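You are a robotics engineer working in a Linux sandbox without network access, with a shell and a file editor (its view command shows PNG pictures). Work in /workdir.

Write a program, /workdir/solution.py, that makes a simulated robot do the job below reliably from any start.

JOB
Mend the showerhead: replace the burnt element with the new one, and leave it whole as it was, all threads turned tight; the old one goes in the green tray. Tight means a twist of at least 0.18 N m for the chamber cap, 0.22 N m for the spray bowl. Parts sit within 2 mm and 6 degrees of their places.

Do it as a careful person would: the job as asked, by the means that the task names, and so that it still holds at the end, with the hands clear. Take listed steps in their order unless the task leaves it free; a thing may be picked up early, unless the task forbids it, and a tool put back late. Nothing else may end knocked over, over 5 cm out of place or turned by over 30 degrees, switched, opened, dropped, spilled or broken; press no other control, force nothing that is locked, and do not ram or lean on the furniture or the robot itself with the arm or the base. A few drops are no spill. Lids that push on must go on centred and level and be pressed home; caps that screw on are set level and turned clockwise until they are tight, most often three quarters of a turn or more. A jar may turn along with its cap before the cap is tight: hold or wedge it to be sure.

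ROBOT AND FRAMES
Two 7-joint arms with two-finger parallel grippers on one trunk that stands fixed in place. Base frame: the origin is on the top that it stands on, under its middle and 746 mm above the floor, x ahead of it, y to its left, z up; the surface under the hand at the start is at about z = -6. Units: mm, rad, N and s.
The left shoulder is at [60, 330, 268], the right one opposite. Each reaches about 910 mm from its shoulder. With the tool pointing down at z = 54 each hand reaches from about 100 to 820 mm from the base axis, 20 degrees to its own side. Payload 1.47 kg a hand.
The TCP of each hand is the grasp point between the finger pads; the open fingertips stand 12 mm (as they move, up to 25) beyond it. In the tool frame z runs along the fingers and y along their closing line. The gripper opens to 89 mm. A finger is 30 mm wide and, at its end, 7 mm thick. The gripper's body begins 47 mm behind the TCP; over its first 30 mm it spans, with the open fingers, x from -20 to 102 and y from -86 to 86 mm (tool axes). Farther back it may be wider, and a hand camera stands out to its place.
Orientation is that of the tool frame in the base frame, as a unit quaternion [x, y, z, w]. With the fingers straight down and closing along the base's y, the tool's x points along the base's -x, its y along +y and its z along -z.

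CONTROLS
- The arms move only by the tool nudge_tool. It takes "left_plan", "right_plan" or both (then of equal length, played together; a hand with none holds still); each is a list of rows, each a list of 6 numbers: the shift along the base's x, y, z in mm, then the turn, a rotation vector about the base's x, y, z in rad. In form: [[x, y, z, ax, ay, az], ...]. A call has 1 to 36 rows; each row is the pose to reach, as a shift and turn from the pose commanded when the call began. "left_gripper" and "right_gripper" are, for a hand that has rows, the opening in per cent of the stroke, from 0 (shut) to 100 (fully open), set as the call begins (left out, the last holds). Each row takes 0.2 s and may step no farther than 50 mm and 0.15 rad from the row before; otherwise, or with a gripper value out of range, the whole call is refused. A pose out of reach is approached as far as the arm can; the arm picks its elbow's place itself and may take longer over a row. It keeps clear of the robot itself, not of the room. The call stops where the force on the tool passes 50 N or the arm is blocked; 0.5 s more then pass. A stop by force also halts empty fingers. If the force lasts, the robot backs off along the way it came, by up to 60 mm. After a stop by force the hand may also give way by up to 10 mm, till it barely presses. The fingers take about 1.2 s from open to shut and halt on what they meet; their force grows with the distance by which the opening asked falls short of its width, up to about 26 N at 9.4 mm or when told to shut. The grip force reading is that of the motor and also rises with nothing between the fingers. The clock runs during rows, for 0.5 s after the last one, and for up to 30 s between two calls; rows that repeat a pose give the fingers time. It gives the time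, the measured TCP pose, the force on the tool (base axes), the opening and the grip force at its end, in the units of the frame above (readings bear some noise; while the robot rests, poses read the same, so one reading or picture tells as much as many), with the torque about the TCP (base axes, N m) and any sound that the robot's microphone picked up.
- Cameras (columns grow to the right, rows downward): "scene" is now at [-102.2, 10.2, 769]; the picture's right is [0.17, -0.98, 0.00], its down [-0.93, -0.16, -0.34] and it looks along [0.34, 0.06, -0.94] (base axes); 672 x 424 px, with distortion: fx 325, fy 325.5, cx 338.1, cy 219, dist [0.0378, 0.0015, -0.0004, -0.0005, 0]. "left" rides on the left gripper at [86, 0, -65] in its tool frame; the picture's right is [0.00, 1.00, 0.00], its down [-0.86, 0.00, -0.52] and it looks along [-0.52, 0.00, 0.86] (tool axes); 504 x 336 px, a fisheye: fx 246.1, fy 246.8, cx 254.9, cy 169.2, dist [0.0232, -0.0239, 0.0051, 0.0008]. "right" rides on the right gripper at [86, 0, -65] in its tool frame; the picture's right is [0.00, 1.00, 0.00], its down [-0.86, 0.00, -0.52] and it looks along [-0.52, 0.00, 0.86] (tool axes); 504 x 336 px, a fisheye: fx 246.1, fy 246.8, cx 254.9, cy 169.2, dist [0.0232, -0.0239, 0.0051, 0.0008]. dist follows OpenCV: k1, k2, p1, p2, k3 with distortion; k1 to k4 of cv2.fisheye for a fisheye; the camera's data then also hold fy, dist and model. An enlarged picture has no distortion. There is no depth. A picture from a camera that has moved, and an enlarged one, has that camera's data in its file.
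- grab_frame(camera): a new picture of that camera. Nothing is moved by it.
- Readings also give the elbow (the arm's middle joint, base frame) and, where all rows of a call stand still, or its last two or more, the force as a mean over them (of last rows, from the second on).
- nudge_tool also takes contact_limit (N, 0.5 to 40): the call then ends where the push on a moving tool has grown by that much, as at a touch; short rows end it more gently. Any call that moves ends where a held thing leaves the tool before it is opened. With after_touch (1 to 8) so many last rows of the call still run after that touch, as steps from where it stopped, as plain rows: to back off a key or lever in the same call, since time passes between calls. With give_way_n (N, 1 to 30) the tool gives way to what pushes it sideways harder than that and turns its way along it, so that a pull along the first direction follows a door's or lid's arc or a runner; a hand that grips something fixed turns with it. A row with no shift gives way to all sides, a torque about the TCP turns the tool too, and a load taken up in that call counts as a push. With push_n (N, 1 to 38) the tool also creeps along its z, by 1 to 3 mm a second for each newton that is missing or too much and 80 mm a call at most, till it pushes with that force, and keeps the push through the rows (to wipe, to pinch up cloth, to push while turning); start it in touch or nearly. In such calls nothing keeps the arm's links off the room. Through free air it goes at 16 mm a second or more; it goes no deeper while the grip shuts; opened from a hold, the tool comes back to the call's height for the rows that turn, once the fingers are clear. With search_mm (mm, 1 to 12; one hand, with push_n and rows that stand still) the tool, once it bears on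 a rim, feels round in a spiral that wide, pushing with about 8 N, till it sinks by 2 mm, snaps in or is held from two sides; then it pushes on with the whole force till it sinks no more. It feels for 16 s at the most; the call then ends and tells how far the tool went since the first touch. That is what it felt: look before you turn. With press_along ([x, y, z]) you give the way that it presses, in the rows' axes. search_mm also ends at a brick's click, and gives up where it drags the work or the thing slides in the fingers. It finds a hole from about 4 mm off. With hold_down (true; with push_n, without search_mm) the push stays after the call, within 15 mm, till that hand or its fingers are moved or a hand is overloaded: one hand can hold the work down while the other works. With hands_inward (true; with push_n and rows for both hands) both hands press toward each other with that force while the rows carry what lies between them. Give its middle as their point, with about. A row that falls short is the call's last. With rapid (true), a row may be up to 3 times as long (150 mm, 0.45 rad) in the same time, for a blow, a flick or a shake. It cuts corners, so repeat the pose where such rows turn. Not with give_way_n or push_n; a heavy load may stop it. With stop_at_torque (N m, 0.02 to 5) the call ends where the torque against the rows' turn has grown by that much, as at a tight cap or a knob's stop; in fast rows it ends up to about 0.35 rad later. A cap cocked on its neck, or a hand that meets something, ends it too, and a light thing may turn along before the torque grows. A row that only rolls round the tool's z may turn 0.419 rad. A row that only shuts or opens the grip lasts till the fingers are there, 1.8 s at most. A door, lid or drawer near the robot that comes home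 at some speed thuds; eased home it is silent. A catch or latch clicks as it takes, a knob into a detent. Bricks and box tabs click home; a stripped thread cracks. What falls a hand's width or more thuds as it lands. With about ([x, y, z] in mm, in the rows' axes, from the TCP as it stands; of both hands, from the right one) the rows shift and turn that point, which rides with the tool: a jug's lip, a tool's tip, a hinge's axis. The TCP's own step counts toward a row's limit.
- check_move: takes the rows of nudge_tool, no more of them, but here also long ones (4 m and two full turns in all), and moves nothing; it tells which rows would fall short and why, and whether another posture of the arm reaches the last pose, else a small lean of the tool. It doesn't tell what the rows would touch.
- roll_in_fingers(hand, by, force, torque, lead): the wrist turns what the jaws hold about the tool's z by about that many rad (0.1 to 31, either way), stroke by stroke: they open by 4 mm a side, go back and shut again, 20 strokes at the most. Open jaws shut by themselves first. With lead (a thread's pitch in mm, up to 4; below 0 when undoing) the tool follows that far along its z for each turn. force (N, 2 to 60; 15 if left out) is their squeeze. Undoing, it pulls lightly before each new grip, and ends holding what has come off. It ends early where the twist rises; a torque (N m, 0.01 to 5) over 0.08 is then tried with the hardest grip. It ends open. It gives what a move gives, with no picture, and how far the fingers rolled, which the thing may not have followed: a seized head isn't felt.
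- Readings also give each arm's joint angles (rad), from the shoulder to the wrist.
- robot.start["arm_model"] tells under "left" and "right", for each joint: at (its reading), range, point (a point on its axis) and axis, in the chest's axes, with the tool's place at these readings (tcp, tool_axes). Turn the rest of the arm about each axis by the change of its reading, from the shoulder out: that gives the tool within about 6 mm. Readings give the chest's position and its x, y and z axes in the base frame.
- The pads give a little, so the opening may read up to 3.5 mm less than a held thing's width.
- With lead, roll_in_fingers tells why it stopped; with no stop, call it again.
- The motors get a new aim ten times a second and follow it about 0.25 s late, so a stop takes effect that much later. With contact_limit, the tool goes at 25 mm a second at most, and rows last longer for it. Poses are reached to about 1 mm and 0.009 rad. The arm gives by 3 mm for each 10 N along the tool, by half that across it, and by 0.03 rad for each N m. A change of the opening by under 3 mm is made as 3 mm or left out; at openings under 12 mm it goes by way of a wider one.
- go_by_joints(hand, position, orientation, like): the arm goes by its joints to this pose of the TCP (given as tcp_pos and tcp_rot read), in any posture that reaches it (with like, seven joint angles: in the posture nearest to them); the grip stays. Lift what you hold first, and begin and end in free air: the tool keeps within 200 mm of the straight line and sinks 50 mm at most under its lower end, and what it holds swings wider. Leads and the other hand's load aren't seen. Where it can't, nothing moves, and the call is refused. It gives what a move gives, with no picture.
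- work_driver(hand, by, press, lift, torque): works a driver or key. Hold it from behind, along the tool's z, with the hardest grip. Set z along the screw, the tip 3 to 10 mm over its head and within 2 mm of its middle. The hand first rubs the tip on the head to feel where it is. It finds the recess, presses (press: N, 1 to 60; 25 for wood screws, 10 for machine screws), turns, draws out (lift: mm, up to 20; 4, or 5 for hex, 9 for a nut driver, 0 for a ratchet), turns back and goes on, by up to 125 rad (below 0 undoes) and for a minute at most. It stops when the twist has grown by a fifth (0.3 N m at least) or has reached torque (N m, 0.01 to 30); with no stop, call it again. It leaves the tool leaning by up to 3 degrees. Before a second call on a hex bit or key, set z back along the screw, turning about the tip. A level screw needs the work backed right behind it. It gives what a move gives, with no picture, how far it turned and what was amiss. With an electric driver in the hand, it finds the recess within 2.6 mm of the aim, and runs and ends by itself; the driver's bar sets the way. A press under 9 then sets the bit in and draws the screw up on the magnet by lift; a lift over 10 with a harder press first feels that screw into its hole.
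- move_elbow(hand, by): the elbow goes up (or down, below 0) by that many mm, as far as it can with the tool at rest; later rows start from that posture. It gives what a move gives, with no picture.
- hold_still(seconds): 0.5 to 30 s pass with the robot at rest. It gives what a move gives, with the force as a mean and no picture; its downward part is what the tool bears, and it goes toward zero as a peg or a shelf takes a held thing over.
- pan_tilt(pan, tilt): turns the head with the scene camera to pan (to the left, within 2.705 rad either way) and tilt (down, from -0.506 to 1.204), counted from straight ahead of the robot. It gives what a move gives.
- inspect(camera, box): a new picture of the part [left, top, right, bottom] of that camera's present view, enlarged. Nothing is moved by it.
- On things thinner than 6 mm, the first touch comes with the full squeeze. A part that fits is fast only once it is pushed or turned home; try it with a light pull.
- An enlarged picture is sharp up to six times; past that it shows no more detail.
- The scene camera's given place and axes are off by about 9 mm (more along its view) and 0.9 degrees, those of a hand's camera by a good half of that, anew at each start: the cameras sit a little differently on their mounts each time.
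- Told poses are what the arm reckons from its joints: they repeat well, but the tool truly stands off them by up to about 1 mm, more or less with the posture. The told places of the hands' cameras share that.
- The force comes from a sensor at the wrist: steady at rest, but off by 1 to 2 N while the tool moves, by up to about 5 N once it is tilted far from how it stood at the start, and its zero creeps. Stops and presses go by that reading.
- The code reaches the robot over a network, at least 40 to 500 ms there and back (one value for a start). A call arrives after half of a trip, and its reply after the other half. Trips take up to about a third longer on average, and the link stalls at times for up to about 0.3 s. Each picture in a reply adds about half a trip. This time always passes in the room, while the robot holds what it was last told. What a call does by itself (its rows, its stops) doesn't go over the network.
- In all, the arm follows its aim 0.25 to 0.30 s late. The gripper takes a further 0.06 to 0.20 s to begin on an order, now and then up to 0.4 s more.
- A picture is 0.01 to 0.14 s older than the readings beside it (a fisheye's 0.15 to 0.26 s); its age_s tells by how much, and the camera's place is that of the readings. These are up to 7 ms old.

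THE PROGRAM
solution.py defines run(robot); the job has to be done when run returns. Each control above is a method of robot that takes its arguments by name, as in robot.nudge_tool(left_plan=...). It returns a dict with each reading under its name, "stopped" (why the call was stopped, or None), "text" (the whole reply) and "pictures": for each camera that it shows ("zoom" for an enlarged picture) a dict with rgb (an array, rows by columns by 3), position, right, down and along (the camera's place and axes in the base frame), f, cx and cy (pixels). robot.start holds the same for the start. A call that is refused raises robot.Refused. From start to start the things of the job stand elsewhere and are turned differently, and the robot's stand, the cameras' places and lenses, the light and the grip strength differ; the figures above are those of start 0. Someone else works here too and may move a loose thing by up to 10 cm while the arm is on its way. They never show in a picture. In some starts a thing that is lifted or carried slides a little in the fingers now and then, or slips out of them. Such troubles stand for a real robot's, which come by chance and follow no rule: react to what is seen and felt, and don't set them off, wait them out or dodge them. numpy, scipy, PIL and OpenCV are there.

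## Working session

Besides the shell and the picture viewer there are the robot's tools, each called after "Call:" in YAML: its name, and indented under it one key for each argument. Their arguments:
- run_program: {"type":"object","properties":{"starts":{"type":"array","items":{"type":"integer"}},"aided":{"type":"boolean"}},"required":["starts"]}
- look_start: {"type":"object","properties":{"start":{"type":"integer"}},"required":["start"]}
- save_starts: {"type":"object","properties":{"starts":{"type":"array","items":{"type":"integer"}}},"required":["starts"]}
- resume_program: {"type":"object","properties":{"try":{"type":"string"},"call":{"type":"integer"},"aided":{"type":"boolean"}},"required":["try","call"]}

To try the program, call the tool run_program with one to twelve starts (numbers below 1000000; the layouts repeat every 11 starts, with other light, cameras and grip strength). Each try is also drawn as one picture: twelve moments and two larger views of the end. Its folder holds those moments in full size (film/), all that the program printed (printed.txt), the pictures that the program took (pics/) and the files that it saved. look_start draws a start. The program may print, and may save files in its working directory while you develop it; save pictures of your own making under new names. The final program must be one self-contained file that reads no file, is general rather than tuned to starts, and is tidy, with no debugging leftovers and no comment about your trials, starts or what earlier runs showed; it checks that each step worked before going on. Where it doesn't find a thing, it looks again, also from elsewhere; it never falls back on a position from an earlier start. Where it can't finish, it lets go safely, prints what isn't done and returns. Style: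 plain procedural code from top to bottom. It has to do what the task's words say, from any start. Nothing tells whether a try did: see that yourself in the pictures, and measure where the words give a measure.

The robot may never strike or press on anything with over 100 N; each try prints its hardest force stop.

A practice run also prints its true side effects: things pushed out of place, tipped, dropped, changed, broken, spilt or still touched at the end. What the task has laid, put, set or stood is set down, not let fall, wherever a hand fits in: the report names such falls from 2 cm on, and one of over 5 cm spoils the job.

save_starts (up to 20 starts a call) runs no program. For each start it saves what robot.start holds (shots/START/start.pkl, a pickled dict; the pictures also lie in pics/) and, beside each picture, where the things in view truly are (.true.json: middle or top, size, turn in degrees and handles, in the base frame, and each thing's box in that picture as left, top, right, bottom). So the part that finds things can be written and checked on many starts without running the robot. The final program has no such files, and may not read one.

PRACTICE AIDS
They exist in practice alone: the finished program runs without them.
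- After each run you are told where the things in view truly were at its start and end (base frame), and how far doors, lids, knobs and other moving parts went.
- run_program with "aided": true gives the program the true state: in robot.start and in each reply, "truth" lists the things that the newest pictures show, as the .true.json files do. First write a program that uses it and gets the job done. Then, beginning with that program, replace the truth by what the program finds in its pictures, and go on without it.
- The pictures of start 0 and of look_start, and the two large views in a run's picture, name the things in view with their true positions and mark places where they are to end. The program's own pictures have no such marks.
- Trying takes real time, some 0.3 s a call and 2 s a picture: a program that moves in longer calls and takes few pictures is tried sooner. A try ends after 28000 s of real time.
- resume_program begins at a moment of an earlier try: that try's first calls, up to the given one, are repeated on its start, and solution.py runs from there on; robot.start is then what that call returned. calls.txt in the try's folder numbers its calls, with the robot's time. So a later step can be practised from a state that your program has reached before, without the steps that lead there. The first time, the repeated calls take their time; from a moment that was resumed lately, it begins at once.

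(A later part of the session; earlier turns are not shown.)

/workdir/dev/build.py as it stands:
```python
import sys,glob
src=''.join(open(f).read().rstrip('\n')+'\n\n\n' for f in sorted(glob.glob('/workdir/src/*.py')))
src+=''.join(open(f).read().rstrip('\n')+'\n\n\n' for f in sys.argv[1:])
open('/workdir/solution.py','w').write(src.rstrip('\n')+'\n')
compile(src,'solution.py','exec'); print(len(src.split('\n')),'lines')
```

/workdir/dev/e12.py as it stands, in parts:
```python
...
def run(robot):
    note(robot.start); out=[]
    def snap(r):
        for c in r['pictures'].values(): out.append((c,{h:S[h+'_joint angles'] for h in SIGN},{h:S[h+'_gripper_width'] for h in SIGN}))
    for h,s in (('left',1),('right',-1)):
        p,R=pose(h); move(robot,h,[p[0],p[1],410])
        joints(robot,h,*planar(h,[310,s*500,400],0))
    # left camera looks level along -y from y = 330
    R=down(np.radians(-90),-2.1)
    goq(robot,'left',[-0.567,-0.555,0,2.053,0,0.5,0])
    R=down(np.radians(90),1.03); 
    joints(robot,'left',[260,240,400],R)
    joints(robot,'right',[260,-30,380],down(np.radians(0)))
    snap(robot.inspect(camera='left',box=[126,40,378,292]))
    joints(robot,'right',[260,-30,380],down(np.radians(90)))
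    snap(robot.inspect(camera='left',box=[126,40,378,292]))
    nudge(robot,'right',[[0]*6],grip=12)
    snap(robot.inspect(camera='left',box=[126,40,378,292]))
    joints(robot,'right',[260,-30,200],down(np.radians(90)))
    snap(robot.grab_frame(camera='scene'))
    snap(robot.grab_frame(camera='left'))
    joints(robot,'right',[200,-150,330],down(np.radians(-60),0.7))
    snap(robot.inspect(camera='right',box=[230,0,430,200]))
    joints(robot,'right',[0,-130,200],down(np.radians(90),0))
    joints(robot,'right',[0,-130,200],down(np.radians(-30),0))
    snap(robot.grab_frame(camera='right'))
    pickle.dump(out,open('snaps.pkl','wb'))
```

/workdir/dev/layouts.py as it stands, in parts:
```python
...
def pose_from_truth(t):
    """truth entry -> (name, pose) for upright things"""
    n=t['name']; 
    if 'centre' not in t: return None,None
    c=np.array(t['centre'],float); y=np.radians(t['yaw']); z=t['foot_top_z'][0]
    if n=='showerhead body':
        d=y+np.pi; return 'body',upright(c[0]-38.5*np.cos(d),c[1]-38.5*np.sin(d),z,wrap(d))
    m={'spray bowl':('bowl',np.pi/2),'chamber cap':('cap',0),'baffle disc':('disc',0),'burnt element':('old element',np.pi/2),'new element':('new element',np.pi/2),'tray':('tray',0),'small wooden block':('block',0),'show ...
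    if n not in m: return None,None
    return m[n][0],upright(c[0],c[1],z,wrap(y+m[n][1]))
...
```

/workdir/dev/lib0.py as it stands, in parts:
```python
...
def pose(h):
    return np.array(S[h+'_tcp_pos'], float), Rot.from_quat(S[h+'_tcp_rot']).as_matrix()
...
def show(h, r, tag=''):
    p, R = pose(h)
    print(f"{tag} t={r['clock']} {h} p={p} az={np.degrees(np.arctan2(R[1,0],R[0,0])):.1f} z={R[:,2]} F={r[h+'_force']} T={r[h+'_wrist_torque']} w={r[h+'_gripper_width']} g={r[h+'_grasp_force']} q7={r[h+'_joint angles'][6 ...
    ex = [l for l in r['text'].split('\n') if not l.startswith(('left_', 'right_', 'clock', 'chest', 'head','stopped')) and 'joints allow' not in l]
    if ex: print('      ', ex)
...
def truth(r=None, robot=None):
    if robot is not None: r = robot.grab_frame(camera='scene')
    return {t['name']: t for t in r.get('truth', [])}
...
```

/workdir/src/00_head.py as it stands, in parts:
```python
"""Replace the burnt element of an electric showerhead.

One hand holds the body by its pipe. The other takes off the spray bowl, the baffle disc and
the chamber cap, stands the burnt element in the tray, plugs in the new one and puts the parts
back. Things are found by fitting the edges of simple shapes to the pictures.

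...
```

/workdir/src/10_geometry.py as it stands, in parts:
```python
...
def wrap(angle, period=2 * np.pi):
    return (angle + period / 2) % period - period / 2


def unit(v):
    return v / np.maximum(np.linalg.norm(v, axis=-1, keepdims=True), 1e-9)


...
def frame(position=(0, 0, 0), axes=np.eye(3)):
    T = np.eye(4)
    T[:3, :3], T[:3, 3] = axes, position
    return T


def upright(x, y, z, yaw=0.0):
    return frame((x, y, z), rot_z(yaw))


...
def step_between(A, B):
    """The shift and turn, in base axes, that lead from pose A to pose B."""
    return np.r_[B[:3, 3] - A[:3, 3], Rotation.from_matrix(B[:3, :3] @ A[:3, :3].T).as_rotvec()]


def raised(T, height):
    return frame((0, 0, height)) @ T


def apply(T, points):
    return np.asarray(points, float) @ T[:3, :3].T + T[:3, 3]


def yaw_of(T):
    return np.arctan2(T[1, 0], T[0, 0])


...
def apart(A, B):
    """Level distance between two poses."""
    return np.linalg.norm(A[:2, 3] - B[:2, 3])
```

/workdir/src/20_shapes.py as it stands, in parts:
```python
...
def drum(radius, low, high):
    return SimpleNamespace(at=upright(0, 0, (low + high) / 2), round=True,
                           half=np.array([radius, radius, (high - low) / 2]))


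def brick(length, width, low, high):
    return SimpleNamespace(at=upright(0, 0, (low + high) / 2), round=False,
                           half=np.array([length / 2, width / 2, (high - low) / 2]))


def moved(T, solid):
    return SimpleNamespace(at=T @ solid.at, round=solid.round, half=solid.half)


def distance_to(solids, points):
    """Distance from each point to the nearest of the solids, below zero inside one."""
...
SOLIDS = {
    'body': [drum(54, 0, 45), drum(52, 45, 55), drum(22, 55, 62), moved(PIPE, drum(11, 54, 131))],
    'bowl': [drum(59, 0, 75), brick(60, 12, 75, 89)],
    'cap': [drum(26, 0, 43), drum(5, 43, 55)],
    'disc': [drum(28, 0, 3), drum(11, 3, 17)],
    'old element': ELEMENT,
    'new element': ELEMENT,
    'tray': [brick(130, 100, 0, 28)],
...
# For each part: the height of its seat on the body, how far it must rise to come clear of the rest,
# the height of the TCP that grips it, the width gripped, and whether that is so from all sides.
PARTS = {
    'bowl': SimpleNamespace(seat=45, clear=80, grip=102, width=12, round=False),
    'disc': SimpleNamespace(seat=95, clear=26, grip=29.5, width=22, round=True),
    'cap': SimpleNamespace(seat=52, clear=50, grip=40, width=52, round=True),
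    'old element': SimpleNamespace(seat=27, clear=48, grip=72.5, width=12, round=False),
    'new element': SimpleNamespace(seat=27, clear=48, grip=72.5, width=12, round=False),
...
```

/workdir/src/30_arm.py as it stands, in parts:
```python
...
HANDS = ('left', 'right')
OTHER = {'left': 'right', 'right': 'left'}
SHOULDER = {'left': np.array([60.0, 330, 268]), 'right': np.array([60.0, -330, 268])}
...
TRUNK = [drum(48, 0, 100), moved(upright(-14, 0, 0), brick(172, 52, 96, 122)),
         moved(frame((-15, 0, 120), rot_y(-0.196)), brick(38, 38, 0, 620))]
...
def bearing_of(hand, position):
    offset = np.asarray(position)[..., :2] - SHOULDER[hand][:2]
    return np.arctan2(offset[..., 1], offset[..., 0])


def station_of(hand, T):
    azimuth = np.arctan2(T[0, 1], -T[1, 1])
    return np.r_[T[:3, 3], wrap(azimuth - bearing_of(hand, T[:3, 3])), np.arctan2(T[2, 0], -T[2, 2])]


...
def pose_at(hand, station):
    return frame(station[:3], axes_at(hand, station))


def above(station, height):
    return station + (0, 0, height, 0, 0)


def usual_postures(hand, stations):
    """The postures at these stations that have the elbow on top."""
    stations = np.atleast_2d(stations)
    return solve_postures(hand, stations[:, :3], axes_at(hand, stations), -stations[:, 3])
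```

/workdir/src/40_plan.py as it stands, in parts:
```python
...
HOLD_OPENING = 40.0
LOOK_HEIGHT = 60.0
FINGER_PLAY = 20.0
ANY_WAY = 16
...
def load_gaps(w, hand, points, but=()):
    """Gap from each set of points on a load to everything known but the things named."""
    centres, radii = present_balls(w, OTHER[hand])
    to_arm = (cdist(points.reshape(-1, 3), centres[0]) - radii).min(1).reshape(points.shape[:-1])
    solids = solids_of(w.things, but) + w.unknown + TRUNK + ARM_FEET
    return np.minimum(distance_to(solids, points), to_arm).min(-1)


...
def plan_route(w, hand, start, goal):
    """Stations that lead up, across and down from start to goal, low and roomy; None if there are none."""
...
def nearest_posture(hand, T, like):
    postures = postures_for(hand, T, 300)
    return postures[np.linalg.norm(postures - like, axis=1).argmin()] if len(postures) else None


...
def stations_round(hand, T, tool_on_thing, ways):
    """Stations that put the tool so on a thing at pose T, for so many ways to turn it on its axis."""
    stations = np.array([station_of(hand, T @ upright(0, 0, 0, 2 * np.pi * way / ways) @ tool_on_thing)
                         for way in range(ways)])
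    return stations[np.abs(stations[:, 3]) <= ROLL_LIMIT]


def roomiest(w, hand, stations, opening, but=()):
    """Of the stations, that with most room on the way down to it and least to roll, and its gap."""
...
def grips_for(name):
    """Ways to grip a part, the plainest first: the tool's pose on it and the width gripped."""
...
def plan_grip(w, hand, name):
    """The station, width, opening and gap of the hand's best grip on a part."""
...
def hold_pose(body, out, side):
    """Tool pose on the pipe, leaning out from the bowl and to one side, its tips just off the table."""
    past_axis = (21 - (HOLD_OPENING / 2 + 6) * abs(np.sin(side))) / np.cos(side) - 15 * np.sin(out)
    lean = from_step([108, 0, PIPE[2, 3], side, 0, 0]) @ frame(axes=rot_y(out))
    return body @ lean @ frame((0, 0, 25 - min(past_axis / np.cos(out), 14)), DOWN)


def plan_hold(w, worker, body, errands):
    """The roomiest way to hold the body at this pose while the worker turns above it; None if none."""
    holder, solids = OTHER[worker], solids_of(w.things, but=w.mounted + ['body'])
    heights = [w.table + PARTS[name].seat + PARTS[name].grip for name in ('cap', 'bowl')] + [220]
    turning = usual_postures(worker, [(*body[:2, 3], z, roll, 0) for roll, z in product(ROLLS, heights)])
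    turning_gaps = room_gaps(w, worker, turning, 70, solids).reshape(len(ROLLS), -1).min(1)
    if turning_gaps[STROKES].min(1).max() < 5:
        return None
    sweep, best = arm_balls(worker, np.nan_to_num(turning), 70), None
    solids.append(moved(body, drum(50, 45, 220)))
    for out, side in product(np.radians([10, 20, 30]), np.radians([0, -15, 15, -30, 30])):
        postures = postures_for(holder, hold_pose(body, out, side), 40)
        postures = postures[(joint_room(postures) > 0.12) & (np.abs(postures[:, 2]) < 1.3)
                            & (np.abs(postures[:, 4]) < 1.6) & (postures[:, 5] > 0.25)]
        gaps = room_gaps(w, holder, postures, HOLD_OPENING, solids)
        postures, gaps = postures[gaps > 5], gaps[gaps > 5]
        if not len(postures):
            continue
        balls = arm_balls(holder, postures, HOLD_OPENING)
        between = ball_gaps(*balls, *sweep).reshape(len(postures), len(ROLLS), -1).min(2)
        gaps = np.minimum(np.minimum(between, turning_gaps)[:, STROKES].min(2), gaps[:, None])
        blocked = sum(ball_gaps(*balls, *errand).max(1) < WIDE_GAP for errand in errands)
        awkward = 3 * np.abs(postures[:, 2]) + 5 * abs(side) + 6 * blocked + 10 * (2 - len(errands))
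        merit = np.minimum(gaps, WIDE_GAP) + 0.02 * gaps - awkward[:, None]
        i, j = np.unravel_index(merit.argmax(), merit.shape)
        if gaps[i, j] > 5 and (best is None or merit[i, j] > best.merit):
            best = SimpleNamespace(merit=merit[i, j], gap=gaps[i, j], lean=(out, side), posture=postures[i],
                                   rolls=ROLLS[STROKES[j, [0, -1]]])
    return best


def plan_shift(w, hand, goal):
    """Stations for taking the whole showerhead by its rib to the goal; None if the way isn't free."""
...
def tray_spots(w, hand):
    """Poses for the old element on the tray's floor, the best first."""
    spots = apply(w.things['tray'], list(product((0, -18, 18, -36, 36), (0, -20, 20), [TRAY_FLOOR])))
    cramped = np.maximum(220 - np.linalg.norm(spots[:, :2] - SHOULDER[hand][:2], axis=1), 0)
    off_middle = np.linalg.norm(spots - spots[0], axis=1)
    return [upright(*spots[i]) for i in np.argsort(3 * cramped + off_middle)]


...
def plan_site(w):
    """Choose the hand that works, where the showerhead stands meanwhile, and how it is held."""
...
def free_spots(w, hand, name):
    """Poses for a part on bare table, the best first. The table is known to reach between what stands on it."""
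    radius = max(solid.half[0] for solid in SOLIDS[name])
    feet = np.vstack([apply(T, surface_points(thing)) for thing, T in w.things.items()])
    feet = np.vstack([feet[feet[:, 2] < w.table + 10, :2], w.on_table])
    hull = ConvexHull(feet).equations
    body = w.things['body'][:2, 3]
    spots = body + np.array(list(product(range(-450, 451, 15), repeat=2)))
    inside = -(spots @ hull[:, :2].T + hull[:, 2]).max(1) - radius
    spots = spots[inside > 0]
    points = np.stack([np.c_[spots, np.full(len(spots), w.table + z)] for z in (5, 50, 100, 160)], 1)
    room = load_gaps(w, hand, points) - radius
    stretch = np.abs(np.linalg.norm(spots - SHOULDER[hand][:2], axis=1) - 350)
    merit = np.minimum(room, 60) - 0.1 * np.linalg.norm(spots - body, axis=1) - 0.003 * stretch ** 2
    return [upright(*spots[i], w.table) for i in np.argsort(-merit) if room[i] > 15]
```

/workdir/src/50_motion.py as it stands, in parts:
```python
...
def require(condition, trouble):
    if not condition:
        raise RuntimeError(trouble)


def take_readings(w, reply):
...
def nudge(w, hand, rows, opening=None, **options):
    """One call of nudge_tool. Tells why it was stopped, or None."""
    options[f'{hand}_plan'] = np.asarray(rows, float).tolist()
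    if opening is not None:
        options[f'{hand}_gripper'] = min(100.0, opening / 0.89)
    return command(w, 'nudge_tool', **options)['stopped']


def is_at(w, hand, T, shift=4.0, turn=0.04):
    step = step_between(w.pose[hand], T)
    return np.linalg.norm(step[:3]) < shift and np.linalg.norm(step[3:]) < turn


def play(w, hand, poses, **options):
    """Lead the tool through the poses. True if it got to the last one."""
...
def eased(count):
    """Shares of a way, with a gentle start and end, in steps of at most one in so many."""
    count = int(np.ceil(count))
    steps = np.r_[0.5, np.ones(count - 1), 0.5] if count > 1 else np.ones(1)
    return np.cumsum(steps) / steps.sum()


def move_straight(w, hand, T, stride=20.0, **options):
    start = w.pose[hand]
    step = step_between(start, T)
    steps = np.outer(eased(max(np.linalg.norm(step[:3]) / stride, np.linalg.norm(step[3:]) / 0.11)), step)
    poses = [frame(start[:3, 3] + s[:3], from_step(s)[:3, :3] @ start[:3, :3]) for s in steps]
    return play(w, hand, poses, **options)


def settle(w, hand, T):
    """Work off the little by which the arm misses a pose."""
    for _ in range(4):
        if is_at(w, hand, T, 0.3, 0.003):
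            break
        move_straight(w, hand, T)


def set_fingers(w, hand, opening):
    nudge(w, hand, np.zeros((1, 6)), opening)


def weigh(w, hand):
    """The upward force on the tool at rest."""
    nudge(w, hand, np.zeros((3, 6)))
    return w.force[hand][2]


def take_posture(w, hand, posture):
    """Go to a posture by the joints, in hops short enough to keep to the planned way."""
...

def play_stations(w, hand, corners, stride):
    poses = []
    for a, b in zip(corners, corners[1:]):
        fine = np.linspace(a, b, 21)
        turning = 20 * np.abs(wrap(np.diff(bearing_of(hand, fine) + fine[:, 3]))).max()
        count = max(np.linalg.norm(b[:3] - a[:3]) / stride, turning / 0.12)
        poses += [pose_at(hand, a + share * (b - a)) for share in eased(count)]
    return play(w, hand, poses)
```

```bash
cd /workdir && python3 - <<'EOF'
s=open('src/40_plan.py').read()
s=s.replace("awkward = 3 * np.abs(postures[:, 2]) + 5 * abs(side) + 6 * blocked + 10 * (2 - len(errands))","awkward = 3 * np.abs(postures[:, 2]) + 5 * abs(side) + 6 * blocked + ill_suited")
s=s.replace("""    solids.append(moved(body, drum(50, 45, 220)))
""","""    solids.append(moved(body, drum(50, 45, 220)))
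    arms_cross = body[:3, 0] @ unit(SHOULDER[worker] - SHOULDER[holder])
    ill_suited = 10 * (2 - len(errands)) + 10 * max(arms_cross, 0)
""")
s=s.replace("inside = -(spots @ hull[:, :2].T + hull[:, 2]).max(1) - radius\n    spots = spots[inside > 0]","spots = spots[(spots @ hull[:, :2].T + hull[:, 2]).max(1) < -radius / 2]")
s=s.replace("    room = load_gaps(w, hand, points) - radius\n","    room = np.minimum(load_gaps(w, hand, points), distance_to(TRUNK, points).min(1) - 30) - radius\n")
open('src/40_plan.py','w').write(s)

s=open('src/50_motion.py').read()
a=s.index("def play_stations")
s=s[:a]+'''def play_stations(w, hand, corners, stride, **options):
    poses = []
    for a, b in zip(corners, corners[1:]):
        fine = np.linspace(a, b, 21)
        turning = np.hypot(20 * np.abs(wrap(np.diff(bearing_of(hand, fine) + fine[:, 3]))).max(), b[4] - a[4])
        count = max(np.linalg.norm(b[:3] - a[:3]) / stride, turning / 0.12)
        poses += [pose_at(hand, a + share * (b - a)) for share in eased(count)]
    return play(w, hand, poses, **options)


def travel(w, hand, goal):
    """Take the hand and its load over and round everything to a station. True if it got there."""
    route = plan_route(w, hand, station_of(hand, w.pose[hand]), goal)
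    if route is None:
        return False
    arrived = play_stations(w, hand, route, 22 if hand in w.load else 35)
    log(w, 'travel', hand, len(route), route[1][2], goal, arrived)  # dbg
    if hand not in w.load and (not arrived or abs(w.posture[hand][4]) > 0.8):
        arrived = take_posture(w, hand, usual_postures(hand, goal)[0]) or arrived
    return arrived


def rest_station(hand):
    return np.array([310, 500 * np.sign(SHOULDER[hand][1]), 400, 0, 0])


def rest(w, hand):
    """Take an empty hand up and out of the way."""
    if not is_at(w, hand, pose_at(hand, rest_station(hand))):
        require(take_posture(w, hand, usual_postures(hand, rest_station(hand))[0]),
                f'the {hand} hand finds no way to its place of rest')
'''
open('src/50_motion.py','w').write(s)
EOF
cat > src/80_handling.py <<'EOF'
# ---------------------------------------------------------------- handling the parts

THREAD_PITCH = 4.0
TIGHT_TWIST = {'cap': 0.29, 'bowl': 0.35}
ROLLING_OPENING = 72.0


def lower_until_touch(w, hand, T, beyond, force=2.5):
    """Go down on the vertical through a pose, slowly near it, till the tool's load touches something."""
    if w.pose[hand][2, 3] > T[2, 3] + 7 and not move_straight(w, hand, raised(T, 5), 4, contact_limit=force):
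        return True
    settle(w, hand, raised(T, w.pose[hand][2, 3] - T[2, 3]))
    return not move_straight(w, hand, raised(T, -beyond), 0.7, contact_limit=force)


def shut_on(w, hand, width):
    set_fingers(w, hand, 0)
    return -3.5 < w.opening[hand] - width < 2


def still_holds(w, hand):
    """Whether the load is yet between the fingers. One that isn't is given up as lost."""
    load = w.load[hand]
    if w.opening[hand] > load.width - 4:
        return True
    print(f'The {load.name} slipped out of the {hand} hand.')
    w.lost[load.name] = (w.pose[hand] @ load.in_tool)[:2, 3]
    del w.load[hand]
    return False


def go_down_and_grip(w, hand, station, width):
    """From above a station, go down to it and grip. If that fails the hand goes up again, open."""
    T = pose_at(hand, station)
    if move_straight(w, hand, raised(T, 8), 5, contact_limit=4):
        settle(w, hand, raised(T, 8))
        if move_straight(w, hand, T, 3, contact_limit=4):
            settle(w, hand, T)
            w.unloaded[hand] = weigh(w, hand)
            if shut_on(w, hand, width):
                return True
            set_fingers(w, hand, width + FINGER_PLAY)
    log(w, 'GRIP FAILED', hand, w.opening[hand], w.force[hand])  # dbg
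    move_straight(w, hand, raised(T, LOOK_HEIGHT))
    return False


def grip(w, hand, name, plan):
    """Look at a part from just above until it is where expected, then grip it as plan() proposes."""
    for _ in range(8):
        way = plan()
        require(way.gap > 0, f'the {hand} hand has no room to grip the {name}')
        set_fingers(w, hand, way.width + FINGER_PLAY)
        require(travel(w, hand, above(way.station, LOOK_HEIGHT)), f'the {hand} hand can not get to the {name}')
        expected = w.things[name]
        if not look_closely(w, hand, name):
            find(w, name)
            continue
        step = step_between(expected, w.things[name])
        if np.linalg.norm(step[:3]) < 5 and np.linalg.norm(step[3:]) < 0.15:
            station = station_of(hand, w.things[name] @ np.linalg.inv(expected) @ pose_at(hand, way.station))
            settle(w, hand, pose_at(hand, above(station, LOOK_HEIGHT - 15)))
            if go_down_and_grip(w, hand, station, way.width):
                return way.width
    raise RuntimeError(f'the {name} could not be gripped')


def take_up(w, hand, name, width):
    """Lift a gripped part clear. True if it came along."""
    was_mounted = name in w.mounted
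    in_tool = np.linalg.inv(w.pose[hand]) @ w.things.pop(name)
    w.load[hand] = SimpleNamespace(name=name, width=width, in_tool=in_tool)
    w.mounted = [part for part in w.mounted if part != name]
    clear = raised(w.pose[hand], PARTS[name].clear if was_mounted else 25)
    lifted = move_straight(w, hand, clear, 5, contact_limit=6)
    if not still_holds(w, hand):
        return False
    require(lifted, f'the {name} is caught on something')
    return True


def let_go(w, hand):
    load = w.load.pop(hand)
    T = w.pose[hand] @ load.in_tool
    w.things[load.name] = upright(*T[:3, 3], yaw_of(T))
    set_fingers(w, hand, load.width + FINGER_PLAY)
    move_straight(w, hand, raised(w.pose[hand], LOOK_HEIGHT), 12)


def carry_over(w, hand, T, ways, height, but):
    """Bring the load above pose T. Gives the station that puts it there, or None if that can't be done."""
    load = w.load[hand]
    for _ in range(4):
        stations = stations_round(hand, T, np.linalg.inv(load.in_tool), ways)
        station, gap = roomiest(w, hand, stations, load.width + FINGER_PLAY, but)
        arrived = gap > 3 and travel(w, hand, above(station, height))
        if not still_holds(w, hand) or not arrived:
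            return None
        if not load_has_slid(w, hand):
            settle(w, hand, pose_at(hand, above(station, height)))
            return station
    return None


def set_down(w, hand, spots, but=()):
    """Stand the load on the first of the spots that proves free. True if it stands there."""
    tried = []
    for spot in spots:
        if len(tried) > 8 or any(apart(spot, other) < 16 * len(tried) for other in tried):
            continue
        tried.append(spot)
        station = carry_over(w, hand, spot, ANY_WAY, 25, but)
        if station is not None:
            T = pose_at(hand, station)
            touched = lower_until_touch(w, hand, T, 8)
            log(w, 'set down', touched, w.pose[hand][2, 3] - T[2, 3], w.force[hand])  # dbg
            if still_holds(w, hand) and touched and abs(w.pose[hand][2, 3] - T[2, 3]) < 6:
                let_go(w, hand)
                return True
            move_straight(w, hand, raised(w.pose[hand], 30))
        if hand not in w.load:
            return False
    raise RuntimeError(f'there is no place to set down the {w.load[hand].name}')


def turn_tool(w, hand, angle, rise=0.0, stride=0.13, **options):
    return nudge(w, hand, np.outer(eased(abs(angle) / stride), [0, 0, rise, 0, 0, angle]), **options)


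def roll_of(w, hand):
    return station_of(hand, w.pose[hand])[3]


def regrip(w, hand, name, angle):
    """Open, roll round a threaded part, and grip it again on the body's axis."""
    station = np.r_[w.things['body'][:2, 3], w.pose[hand][2, 3], roll_of(w, hand) + angle, 0]
    push = w.force[hand][2] - w.unloaded[hand]
    nudge(w, hand, [[0, 0, 0.3 * max(push, 0), 0, 0, 0]])
    set_fingers(w, hand, ROLLING_OPENING)
    require(not turn_tool(w, hand, angle, stride=0.3), f'the hand met something as it rolled round the {name}')
    settle(w, hand, pose_at(hand, station))
    w.unloaded[hand] = weigh(w, hand)
    require(shut_on(w, hand, PARTS[name].width), f'the {name} is no longer between the fingers')


def comes_off(w, hand, name):
    """Pull lightly at a threaded part. True if nothing but its weight holds it."""
    T = w.pose[hand]
    move_straight(w, hand, raised(T, 3), 0.7, contact_limit=3)
    pull = w.unloaded[hand] - weigh(w, hand)
    log(w, 'pull', pull, w.pose[hand][2, 3] - T[2, 3])  # dbg
    if pull < PARTS[name].weight + 1.2:
        return True
    move_straight(w, hand, T)
    return False


def turning_grip(w, hand, name, sense):
    """The grip on a threaded part that leaves the longest stroke, in the sense given, within the free rolls."""
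    low, high = w.site.hold.rolls
    stations = stations_round(hand, w.things[name], grips_for(name)[0][0], 64 if PARTS[name].round else 2)
    stations = stations[(stations[:, 3] >= low) & (stations[:, 3] <= high)]
    return SimpleNamespace(station=stations[np.argmin(sense * stations[:, 3])], width=PARTS[name].width, gap=1)


def unscrew(w, hand, name):
    """Turn a threaded part off its neck; the hand ends holding it there."""
    grip(w, hand, name, lambda: turning_grip(w, hand, name, 1))
    in_tool, turned = np.linalg.inv(w.pose[hand]) @ w.things[name], 0
    while turned < 10 * np.pi:
        angle = min(np.pi, w.site.hold.rolls[1] - roll_of(w, hand))
        stopped = turn_tool(w, hand, angle, THREAD_PITCH * angle / (2 * np.pi), stop_at_torque=1.5)
        log(w, 'undo', angle, stopped, w.force[hand], w.twist[hand], w.pose[hand][:3, 3])  # dbg
        require(not stopped, f'the {name} does not turn')
        turned += angle
        if turned > 1.4 * np.pi and comes_off(w, hand, name):
            w.things[name] = w.pose[hand] @ in_tool
            return
        regrip(w, hand, name, -np.pi)
    raise RuntimeError(f'the {name} does not come off')


def screw_tight(w, hand, name):
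    """Turn the load, which rests on its neck, clockwise until it is tight."""
    turned, snug = 0, False
    while turned < 10 * np.pi:
        roll = roll_of(w, hand)
        room = roll - w.site.hold.rolls[0]
        if room < 0.1:
            regrip(w, hand, name, np.pi)
            continue
        if snug:
            turn_tool(w, hand, -0.06, stride=0.03)
        else:
            snug = bool(turn_tool(w, hand, -min(np.pi, room), push_n=4, stop_at_torque=0.1))
        turned += roll - roll_of(w, hand)
        log(w, 'do up', turned, snug, w.force[hand], w.twist[hand], w.pose[hand][:3, 3])  # dbg
        if snug and w.twist[hand] >= TIGHT_TWIST[name]:
            return True
        snug = snug and w.twist[hand] > 0.07
    return False


def mount(w, hand):
    """Put the load in its place on the body. True if it is there."""
    name = w.load[hand].name
    part, together = PARTS[name], w.mounted + ['body']
    seat = w.things['body'] @ upright(0, 0, part.seat, np.pi / 2)
    station = carry_over(w, hand, seat, 2 if 'element' in name else ANY_WAY, part.clear, together)
    if station is None:
        require(hand not in w.load, f'the {name} can not be brought to the body')
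        return False
    T = pose_at(hand, station)
    threaded = name in TIGHT_TWIST
    lower_until_touch(w, hand, raised(T, 9), 12)
    log(w, 'touch', name, w.pose[hand][2, 3] - T[2, 3], w.force[hand])  # dbg
    if not still_holds(w, hand):
        return False
    if threaded:
        require(screw_tight(w, hand, name), f'the {name} does not get tight')
    log(w, 'seated', name, w.pose[hand][2, 3] - T[2, 3], w.force[hand])  # dbg
    require(w.pose[hand][2, 3] - T[2, 3] < 2.5, f'the {name} does not go home')
    let_go(w, hand)
    w.mounted.append(name)
    return True


def fetch(w, hand, name):
    """Take a part into the hand from wherever it is. True if the hand has it."""
    if name in w.lost:
        find(w, name)
    if name in w.mounted and name in TIGHT_TWIST:
        unscrew(w, hand, name)
        return take_up(w, hand, name, PARTS[name].width)
    return take_up(w, hand, name, grip(w, hand, name, lambda: plan_grip(w, hand, name)))


def lay_aside(w, hand):
    return set_down(w, hand, free_spots(w, hand, w.load[hand].name))


def put_in_tray(w, hand):
    return set_down(w, hand, tray_spots(w, hand))


def move_part(w, name, deliver):
    hand = w.site.worker
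    for _ in range(5):
        if fetch(w, hand, name) and deliver(w, hand):
            return
    raise RuntimeError(f'the {name} keeps getting away')


def hold_pipe(w):
    hand, hold = OTHER[w.site.worker], w.site.hold
    T = hold_pose(w.things['body'], *hold.lean)
    set_fingers(w, hand, HOLD_OPENING)
    before = nearest_posture(hand, T @ frame((0, 0, -50)), hold.posture)
    require(before is not None and take_posture(w, hand, before), f'the {hand} hand can not get to the pipe')
    require(move_straight(w, hand, T, 5, contact_limit=6), f'the {hand} hand met something at the pipe')
    settle(w, hand, T)
    require(shut_on(w, hand, 22), 'the pipe is not between the fingers')
    log(w, 'hold', w.opening[hand], w.force[hand], w.posture[hand], hold.posture)  # dbg
    w.holding = True


def release_pipe(w):
    hand = OTHER[w.site.worker]
    set_fingers(w, hand, HOLD_OPENING)
    w.holding = False
    move_straight(w, hand, w.pose[hand] @ frame((0, 0, -50)), 10)
    rest(w, hand)


def shift_showerhead(w, hand, goal):
    """Take the closed showerhead by its rib and stand it at another pose."""
    def first_grip():
        stations = plan_shift(w, hand, goal)
        require(stations is not None, 'there is no free way for the showerhead')
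        return SimpleNamespace(station=stations[0], width=PARTS['bowl'].width, gap=1)

    grip(w, hand, 'bowl', first_grip)
    stations, start = plan_shift(w, hand, goal), w.things['body']
    arrived = play(w, hand, [pose_at(hand, above(station, 0.5)) for station in stations])
    log(w, 'shifted', arrived, w.force[hand], w.twist[hand])  # dbg
    for name in w.mounted + ['body']:
        w.things[name] = goal @ np.linalg.inv(start) @ w.things[name]
    set_fingers(w, hand, PARTS['bowl'].width + FINGER_PLAY)
    move_straight(w, hand, raised(w.pose[hand], LOOK_HEIGHT), 12)
    look_closely(w, hand, 'bowl')
EOF
cat > src/90_job.py <<'EOF'
# ---------------------------------------------------------------- the job

def mend(w):
    survey(w)
    home = w.things['body']
    w.site = plan_site(w)
    require(w.site is not None, 'there is no room to hold and turn the showerhead')
    log(w, 'site', w.site.worker, w.site.movers, step_between(home, w.site.body), w.site.hold.gap)  # dbg
    if w.site.movers:
        shift_showerhead(w, w.site.movers[0], w.site.body)
    hold_pipe(w)
    for name in ('bowl', 'disc', 'cap'):
        move_part(w, name, lay_aside)
    move_part(w, 'old element', put_in_tray)
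    for name in ('new element', 'cap', 'disc', 'bowl'):
        move_part(w, name, mount)
    release_pipe(w)
    if w.site.movers:
        shift_showerhead(w, w.site.movers[0], home)
    for hand in HANDS:
        rest(w, hand)


def run(robot):
    w = SimpleNamespace(robot=robot, pose={}, posture={}, opening={}, force={}, twist={}, unloaded={},
                        things={}, mounted=[], lost={}, load={}, unknown=[], table=-5.0, holding=False,
                        home_gap=99, on_table=[(x, y) for x in (-40, 115) for y in (-390, 390)])
    take_readings(w, robot.start)
    try:
        mend(w)
    except (RuntimeError, robot.Refused) as trouble:
        print('Stopped:', trouble)
    report(w)  # dbg
EOF
python3 - <<'EOF'
s=open('/workdir/src/20_shapes.py').read()
for k,v in (("grip=102, width=12,",1.3),("grip=29.5, width=22,",0.1),("grip=40, width=52,",0.3),("grip=72.5, width=12,",0.4)):
    s=s.replace(k,k+f" weight={v},")
s=s.replace("the width gripped, and whether that is so from all sides.","the width gripped, its weight, and whether it is round.")
open('/workdir/src/20_shapes.py','w').write(s)
EOF
cat > dev/dbg.py <<'EOF'
import pickle, time
np.set_printoptions(precision=2, suppress=True, linewidth=250)
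DBG = SimpleNamespace(log=open('log.txt', 'w'), clock=0, calls=0, truth={}, shots=[])
def log(w, *a):
    print(f'{DBG.calls:3d} {DBG.clock:6.1f}', *[round(float(x), 2) if isinstance(x, (float, np.floating)) else x for x in a], file=DBG.log, flush=True)
NAMES = {'showerhead body': 'body', 'spray bowl': 'bowl', 'chamber cap': 'cap', 'baffle disc': 'disc', 'burnt element': 'old element', 'new element': 'new element', 'tray': 'tray', 'small wooden block': 'block', 'showerhead leaflet': 'leaflet'}
def true_pose(t):
    n = NAMES[t['name']]; c = np.array(t['centre'], float); y = np.radians(t['yaw']); z = t['foot_top_z'][0]
    if n == 'body':
        d = y+np.pi; return upright(c[0]-38.5*np.cos(d), c[1]-38.5*np.sin(d), z, wrap(d))
    return upright(c[0], c[1], z, wrap(y+(np.pi/2 if n in ('bowl', 'old element', 'new element', 'leaflet') else 0)))
_command = command
def command(w, control, **arguments):
    DBG.calls += 1
    r = _command(w, control, **arguments)
    DBG.clock = r.get('clock', DBG.clock)
    if r.get('pictures'):
        DBG.now = {NAMES[t['name']]: t for t in r.get('truth', []) if t['name'] in NAMES}
        DBG.truth.update(DBG.now)
    ex = [l for l in r['text'].split('\n') if not l.startswith(('left_', 'right_', 'clock', 'chest', 'head', 'stops so far')) and 'joints allow' not in l]
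    if ex and control != 'inspect': log(w, '     >', control, ' | '.join(ex)[:300])
    return r
def report(w):
    command(w, 'grab_frame', camera='scene')
    for n, t in DBG.truth.items(): log(w, n, t['centre'], t['yaw'], t['tilt'], t['foot_top_z'])
    pickle.dump(DBG.shots, open('shots.pkl', 'wb'))
    print('cpu', round(time.process_time()))
EOF
cat > dev/stub.py <<'EOF'
def snap(w, camera, box, tag):
    r = command(w, 'inspect', camera=camera, box=box)
    c = dict(r['pictures']['zoom']); c['rgb'] = cv2.imencode('.png', c['rgb'])[1]
    DBG.shots.append(dict(tag=tag, camera=camera, pic=c, pose=dict(w.pose), posture=dict(w.posture), opening=dict(w.opening), truth=dict(DBG.truth), call=DBG.calls, mounted=list(w.mounted), things=dict(w.things), load={h: vars(l).copy() for h, l in w.load.items()}))
def set_body(w, T):
    w.things['body'] = T
    for n in w.mounted:
        if n != 'bowl': w.things[n] = T @ upright(0, 0, PARTS[n].seat, np.pi/2)
def survey(w):
    for h in HANDS:
        move_straight(w, h, raised(w.pose[h], max(0, 400-w.pose[h][2, 3])), 40, opening=40)
    w.unknown = [brick(2000, 2000, -50, -10), moved(upright(550, 0, 0), brick(600, 1400, 0, 270))]
    for h in sorted(HANDS, key=lambda h: -w.pose[h][1, 3]*SHOULDER[h][1]): rest(w, h)
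    command(w, 'pan_tilt', pan=0, tilt=1.15)
    for c in ('scene', 'left', 'right'): command(w, 'grab_frame', camera=c)
    if 'leaflet' not in DBG.truth:
        command(w, 'pan_tilt', pan=2.6, tilt=1.15); command(w, 'grab_frame', camera='scene'); command(w, 'pan_tilt', pan=0, tilt=1.15)
    w.unknown = []
    for n, t in DBG.truth.items(): w.things[n] = true_pose(t)
    w.table = w.things['body'][2, 3]; w.mounted = ['old element', 'cap', 'disc', 'bowl']
    set_body(w, w.things['body'])
def look_closely(w, hand, name):
    snap(w, hand, [150, 10, 360, 220], 'look '+name)
    if name not in DBG.now: log(w, 'not in view', name); return False
    t = DBG.now[name]; T = true_pose(t)
    if PARTS[name].round: T[:3, :3] = w.things[name][:3, :3]
    elif abs(wrap(yaw_of(T)-yaw_of(w.things[name]))) > np.pi/2: T = T @ upright(0, 0, 0, np.pi)
    d = step_between(w.things[name], T)
    log(w, 'look', name, d, t['tilt'])
    if np.linalg.norm(d[:3]) > 6 or t['tilt'] > 3: print('MOVED', name, d, t['tilt'], DBG.clock)
    require(t['tilt'] < 10, f'{name} fallen {t}')
    w.things[name] = T
    if name in w.mounted: set_body(w, upright(*T[:2, 3], w.table, yaw_of(true_pose(DBG.truth['body']))))
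    return True
def find(w, name):
    for c in ('scene', 'left', 'right'): command(w, 'grab_frame', camera=c)
    t = DBG.truth[name]; print('FIND', t['name'], t['centre'], t['tilt'], DBG.clock)
    require(t['tilt'] < 10, f'{name} fallen')
    w.things[name] = true_pose(t); w.lost.pop(name, None)
def load_has_slid(w, hand):
    l = w.load[hand]
    snap(w, hand, [135, 30, 375, 270], 'held '+l.name)
    if l.name not in DBG.now: return False
    t = DBG.now[l.name]; H = max(s.at[2, 3]+s.half[2] for s in SOLIDS[l.name])
    d = np.array(t['centre'])-apply(w.pose[hand] @ l.in_tool, (0, 0, H/2))
    log(w, 'held', l.name, d @ w.pose[hand][:3, :3], t['tilt'])
    if np.linalg.norm(d) > 2.5 or t['tilt'] > 2: print('SLID', l.name, d @ w.pose[hand][:3, :3], t['tilt'], DBG.clock)
    if 'tray' in DBG.now:
        T = true_pose(DBG.now['tray'])
        if apart(T, w.things['tray']) > 3: print('TRAY MOVED', DBG.clock)
        w.things['tray'] = T
    return False
EOF
python3 dev/build.py dev/dbg.py dev/stub.py
```

```text
1116 lines
```

Call:
run_program:
  starts: [0,1]
  aided: true

```text
start 0: the program crashed; ended at 23 s after 16 calls; force stops 0; side effects: none; picture: runs/017_start0/film.png
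truly, at the start (base frame, mm): showerhead body middle [184.0, 90.0, 25.0], turned -102.0 degrees; new element middle [287.0, 79.0, 25.0], turned -155.0 degrees; spray bowl middle [176.0, 53.0, 84.0], turned -102.0 degrees; green tray top [107.0, -146.0, -2.0], turned -124.0 degrees; showerhead leaflet middle [458.0, 41.0, 127.0], turned -102.0 degrees; small wooden block middle [236.0, -103.0, 1.0], turned -97.0 degrees; tray middle [107.0, -146.0, 8.0], turned -124.0 degrees
truly, at the end (base frame, mm): showerhead body middle [184.0, 90.0, 25.0], turned -102.0 degrees; new element middle [287.0, 79.0, 25.0], turned -155.0 degrees; spray bowl middle [176.0, 53.0, 84.0], turned -102.0 degrees; green tray top [107.0, -146.0, -2.0], turned -124.0 degrees
Traceback (most recent call last):
  File "solution.py", line 1027, in run
    mend(w)
    ~~~~^^^
  File "solution.py", line 1003, in mend
    w.site = plan_site(w)
             ~~~~~~~~~^^^
  File "solution.py", line 538, in plan_site
    errands = {hand: errands_of(w, hand) for hand in HANDS}
                     ~~~~~~~~~~^^^^^^^^^
  File "solution.py", line 526, in errands_of
    for name, T in (('new element', w.things['new element']), ('tray', tray_spots(w, hand)[0])):
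                                                                       ~~~~~~~~~~^^^^^^^^^
  File "solution.py", line 517, in tray_spots
    spots = apply(w.things['tray'], list(product((0, -18, 18, -36, 36), (0, -20, 20), [TRAY_FLOOR])))
                  ~~~~~~~~^^^^^^^^
KeyError: 'tray'

start 1: the program crashed; ended at 22 s after 14 calls; force stops 0; side effects: none; picture: runs/017_start1/film.png
truly, at the start (base frame, mm): showerhead body middle [159.0, 169.0, 29.0], turned -87.0 degrees; new element middle [149.0, -9.0, 29.0], turned -130.0 degrees; spray bowl middle [162.0, 130.0, 87.0], turned -87.0 degrees; green tray top [42.0, -146.0, 2.0], turned -136.0 degrees; showerhead leaflet middle [465.0, 109.0, 130.0], turned -105.0 degrees; small wooden block middle [224.0, -88.0, 5.0], turned -97.0 degrees
truly, at the end (base frame, mm): showerhead body middle [159.0, 169.0, 29.0], turned -87.0 degrees; new element middle [149.0, -9.0, 29.0], turned -130.0 degrees; spray bowl middle [162.0, 130.0, 87.0], turned -87.0 degrees; green tray top [42.0, -146.0, 2.0], turned -136.0 degrees
Traceback (most recent call last):
  File "solution.py", line 1027, in run
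    mend(w)
    ~~~~^^^
  File "solution.py", line 1003, in mend
    w.site = plan_site(w)
             ~~~~~~~~~^^^
  File "solution.py", line 538, in plan_site
    errands = {hand: errands_of(w, hand) for hand in HANDS}
                     ~~~~~~~~~~^^^^^^^^^
  File "solution.py", line 526, in errands_of
    for name, T in (('new element', w.things['new element']), ('tray', tray_spots(w, hand)[0])):
                                                                       ~~~~~~~~~~^^^^^^^^^
  File "solution.py", line 517, in tray_spots
    spots = apply(w.things['tray'], list(product((0, -18, 18, -36, 36), (0, -20, 20), [TRAY_FLOOR])))
                  ~~~~~~~~^^^^^^^^
KeyError: 'tray'
```

```bash
cd /workdir && python3 - <<'EOF'
s=open('dev/dbg.py').read()
s=s.replace("""        DBG.now = {NAMES[t['name']]: t for t in r.get('truth', []) if t['name'] in NAMES}
        DBG.truth.update(DBG.now)
""","""        note_truth(r)
""")
s=s.replace("_command = command","""def note_truth(r):
    DBG.now = {NAMES[t['name']]: t for t in r.get('truth', []) if t['name'] in NAMES}
    for t in r.get('truth', []):
        if t['name'] == 'green tray' and 'top' in t: DBG.now['tray'] = dict(name='tray', centre=t['top'], yaw=t['yaw'], tilt=0, foot_top_z=[t['top'][2]-4, t['top'][2]+24])
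    DBG.truth.update(DBG.now)
_command = command""")
s=s.replace("    DBG.calls += 1\n","    if not DBG.calls: note_truth(w.robot.start)\n    DBG.calls += 1\n")
open('dev/dbg.py','w').write(s)
EOF
python3 dev/build.py dev/dbg.py dev/stub.py
```

```text
1121 lines
```

Call:
run_program:
  starts: [1]
  aided: true

```text
start 1: the program ran to its end; ended at 119 s after 82 calls; force stops 0; side effects: shower body is still touched; shower bowl is still touched; picture: runs/018_start1/film.png
truly, at the start (base frame, mm): showerhead body middle [159.0, 169.0, 29.0], turned -87.0 degrees; new element middle [149.0, -9.0, 29.0], turned -130.0 degrees; spray bowl middle [162.0, 130.0, 87.0], turned -87.0 degrees; green tray top [42.0, -146.0, 2.0], turned -136.0 degrees; showerhead leaflet middle [465.0, 109.0, 130.0], turned -105.0 degrees; small wooden block middle [224.0, -88.0, 5.0], turned -97.0 degrees
truly, at the end (base frame, mm): showerhead body middle [203.0, 169.0, 29.0], turned -101.0 degrees; new element middle [149.0, -9.0, 29.0], turned -130.0 degrees; spray bowl middle [196.0, 131.0, 91.0], turned -152.0 degrees; green tray top [42.0, -146.0, 2.0], turned -136.0 degrees; small wooden block middle [224.0, -88.0, 5.0], turned -97.0 degrees; showerhead leaflet middle [465.0, 109.0, 130.0], turned -105.0 degrees; tray middle [42.0, -146.0, 12.0], turned -136.0 degrees
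Stopped: the bowl is caught on something
cpu 2
```

```bash
cd /workdir && cut -c1-220 runs/018_start1/log.txt
```

```text
  9   14.8      > grab_frame taken
 10   14.8      > grab_frame taken
 11   14.8      > grab_frame taken
 11   14.8 site right ['right', 'left'] [35.    0.    0.    0.    0.   -0.26] 24.61
 14   25.2 travel right 4 399.6 [162.  130.  205.   -1.3   0. ] True
 19   31.1 look bowl [0. 0. 0. 0. 0. 0.] 0
 36   52.5 shifted True [-1.5 -0.1  0.4] 0.0
 39   56.1 look bowl [-1.01  0.45  0.    0.    0.   -0.  ] 0
 48   69.0 hold 20.9 [0.3 0.2 0. ] [-0.27 -0.27  0.27  3.   -0.55  0.84 -1.  ] [-0.3  -0.27  0.31  3.   -0.54  0.83 -1.  ]
 50   71.3 travel right 4 205.2 [195.  131.  205.   -1.5   0. ] True
 51   71.3 look bowl [0.   0.   0.   0.   0.   0.02] 0
 68   94.8 undo 2.25 None [-0.8  0.2  0.5] -0.02 [194.8 131.2 146. ]
 78  114.3 undo 3.13 None [-0.8  0.1  0.3] -0.04 [195.4 131.2 147.5]
 79  116.0      > nudge_tool stopped in row 5 (right hand): the force on the tool changed by as much as was asked; the commanded pose now lies on the row's line, as far along as the tool got
 80  117.3 pull -0.1 0.1
 81  118.6      > nudge_tool stopped in row 3 (right hand): the force on the tool changed by as much as was asked; the commanded pose now lies on the row's line, as far along as the tool got
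 82  118.6      > grab_frame taken
 82  118.6 body [203.0, 169.0, 29.0] -101.0 0 [-2.0, 60.0]
 82  118.6 new element [149.0, -9.0, 29.0] -130.0 0 [-2.0, 60.0]
 82  118.6 bowl [196.0, 131.0, 91.0] -152.0 0 [46.0, 135.0]
 82  118.6 leaflet [465.0, 109.0, 130.0] -105.0 0 [-2.0, 263.0]
 82  118.6 block [224.0, -88.0, 5.0] -97.0 0 [-2.0, 12.0]
 82  118.6 tray [42.0, -146.0, 2.0] -136.0 0 [-2.0, 26.0]
```

```bash
cd /workdir && python3 - <<'EOF'
s=open('src/80_handling.py').read()
s=s.replace("""    move_straight(w, hand, raised(T, 3), 0.7, contact_limit=3)
    pull = w.unloaded[hand] - weigh(w, hand)
    log(w, 'pull', pull, w.pose[hand][2, 3] - T[2, 3])  # dbg
    if pull < PARTS[name].weight + 1.2:
        return True
""","""    rose = move_straight(w, hand, raised(T, 4), 0.7, contact_limit=3)
    log(w, 'pull', rose, w.unloaded[hand] - w.force[hand][2], w.pose[hand][2, 3] - T[2, 3])  # dbg
    if rose and w.unloaded[hand] - weigh(w, hand) < PARTS[name].weight + 1.2:
        return True
""")
open('src/80_handling.py','w').write(s)
s=open('src/50_motion.py').read()
s=s.replace("""    for _ in range(4):
        if is_at""","""    for _ in range(4):
        log(w, '   settle', _, step_between(w.pose[hand], T) * [1, 1, 1, 100, 100, 100])  # dbg
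        if is_at""")
open('src/50_motion.py','w').write(s)
s=open('dev/dbg.py').read()
s=s.replace("control != 'inspect'","control not in ('inspect', 'grab_frame')").replace("' | '.join(ex)[:300]","' | '.join(ex).replace(\"the force on the tool changed by as much as was asked; the commanded pose now lies on the row's line, as far along as the tool got\", 'touch')[:300]")
open('dev/dbg.py','w').write(s)
EOF
python3 dev/build.py dev/dbg.py dev/stub.py
```

```text
1121 lines
```

Call:
run_program:
  starts: [1]
  aided: true

```text
start 1: the program ran to its end; ended at 731 s after 491 calls; force stops 0; side effects: shower body is still touched; picture: runs/019_start1/film.png
truly, at the start (base frame, mm): showerhead body middle [159.0, 169.0, 29.0], turned -87.0 degrees; new element middle [149.0, -9.0, 29.0], turned -130.0 degrees; spray bowl middle [162.0, 130.0, 87.0], turned -87.0 degrees; green tray top [42.0, -146.0, 2.0], turned -136.0 degrees; showerhead leaflet middle [465.0, 109.0, 130.0], turned -105.0 degrees; small wooden block middle [224.0, -88.0, 5.0], turned -97.0 degrees
truly, at the end (base frame, mm): showerhead body middle [188.0, 180.0, 29.0], turned -129.0 degrees; chamber cap middle [164.0, 150.0, 77.0], turned -173.0 degrees; spray bowl middle [185.0, 129.0, 87.0], turned 9.0 degrees; burnt element middle [54.0, -106.0, 33.0], turned -113.0 degrees; green tray top [42.0, -146.0, 2.0], turned -136.0 degrees; showerhead leaflet middle [465.0, 109.0, 130.0], turned -105.0 degrees; small wooden block middle [224.0, -88.0, 5.0], turned -97.0 degrees; tray middle [42.0, -146.0, 12.0], turned -136.0 degrees
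Stopped: the bowl is no longer between the fingers
cpu 3
```

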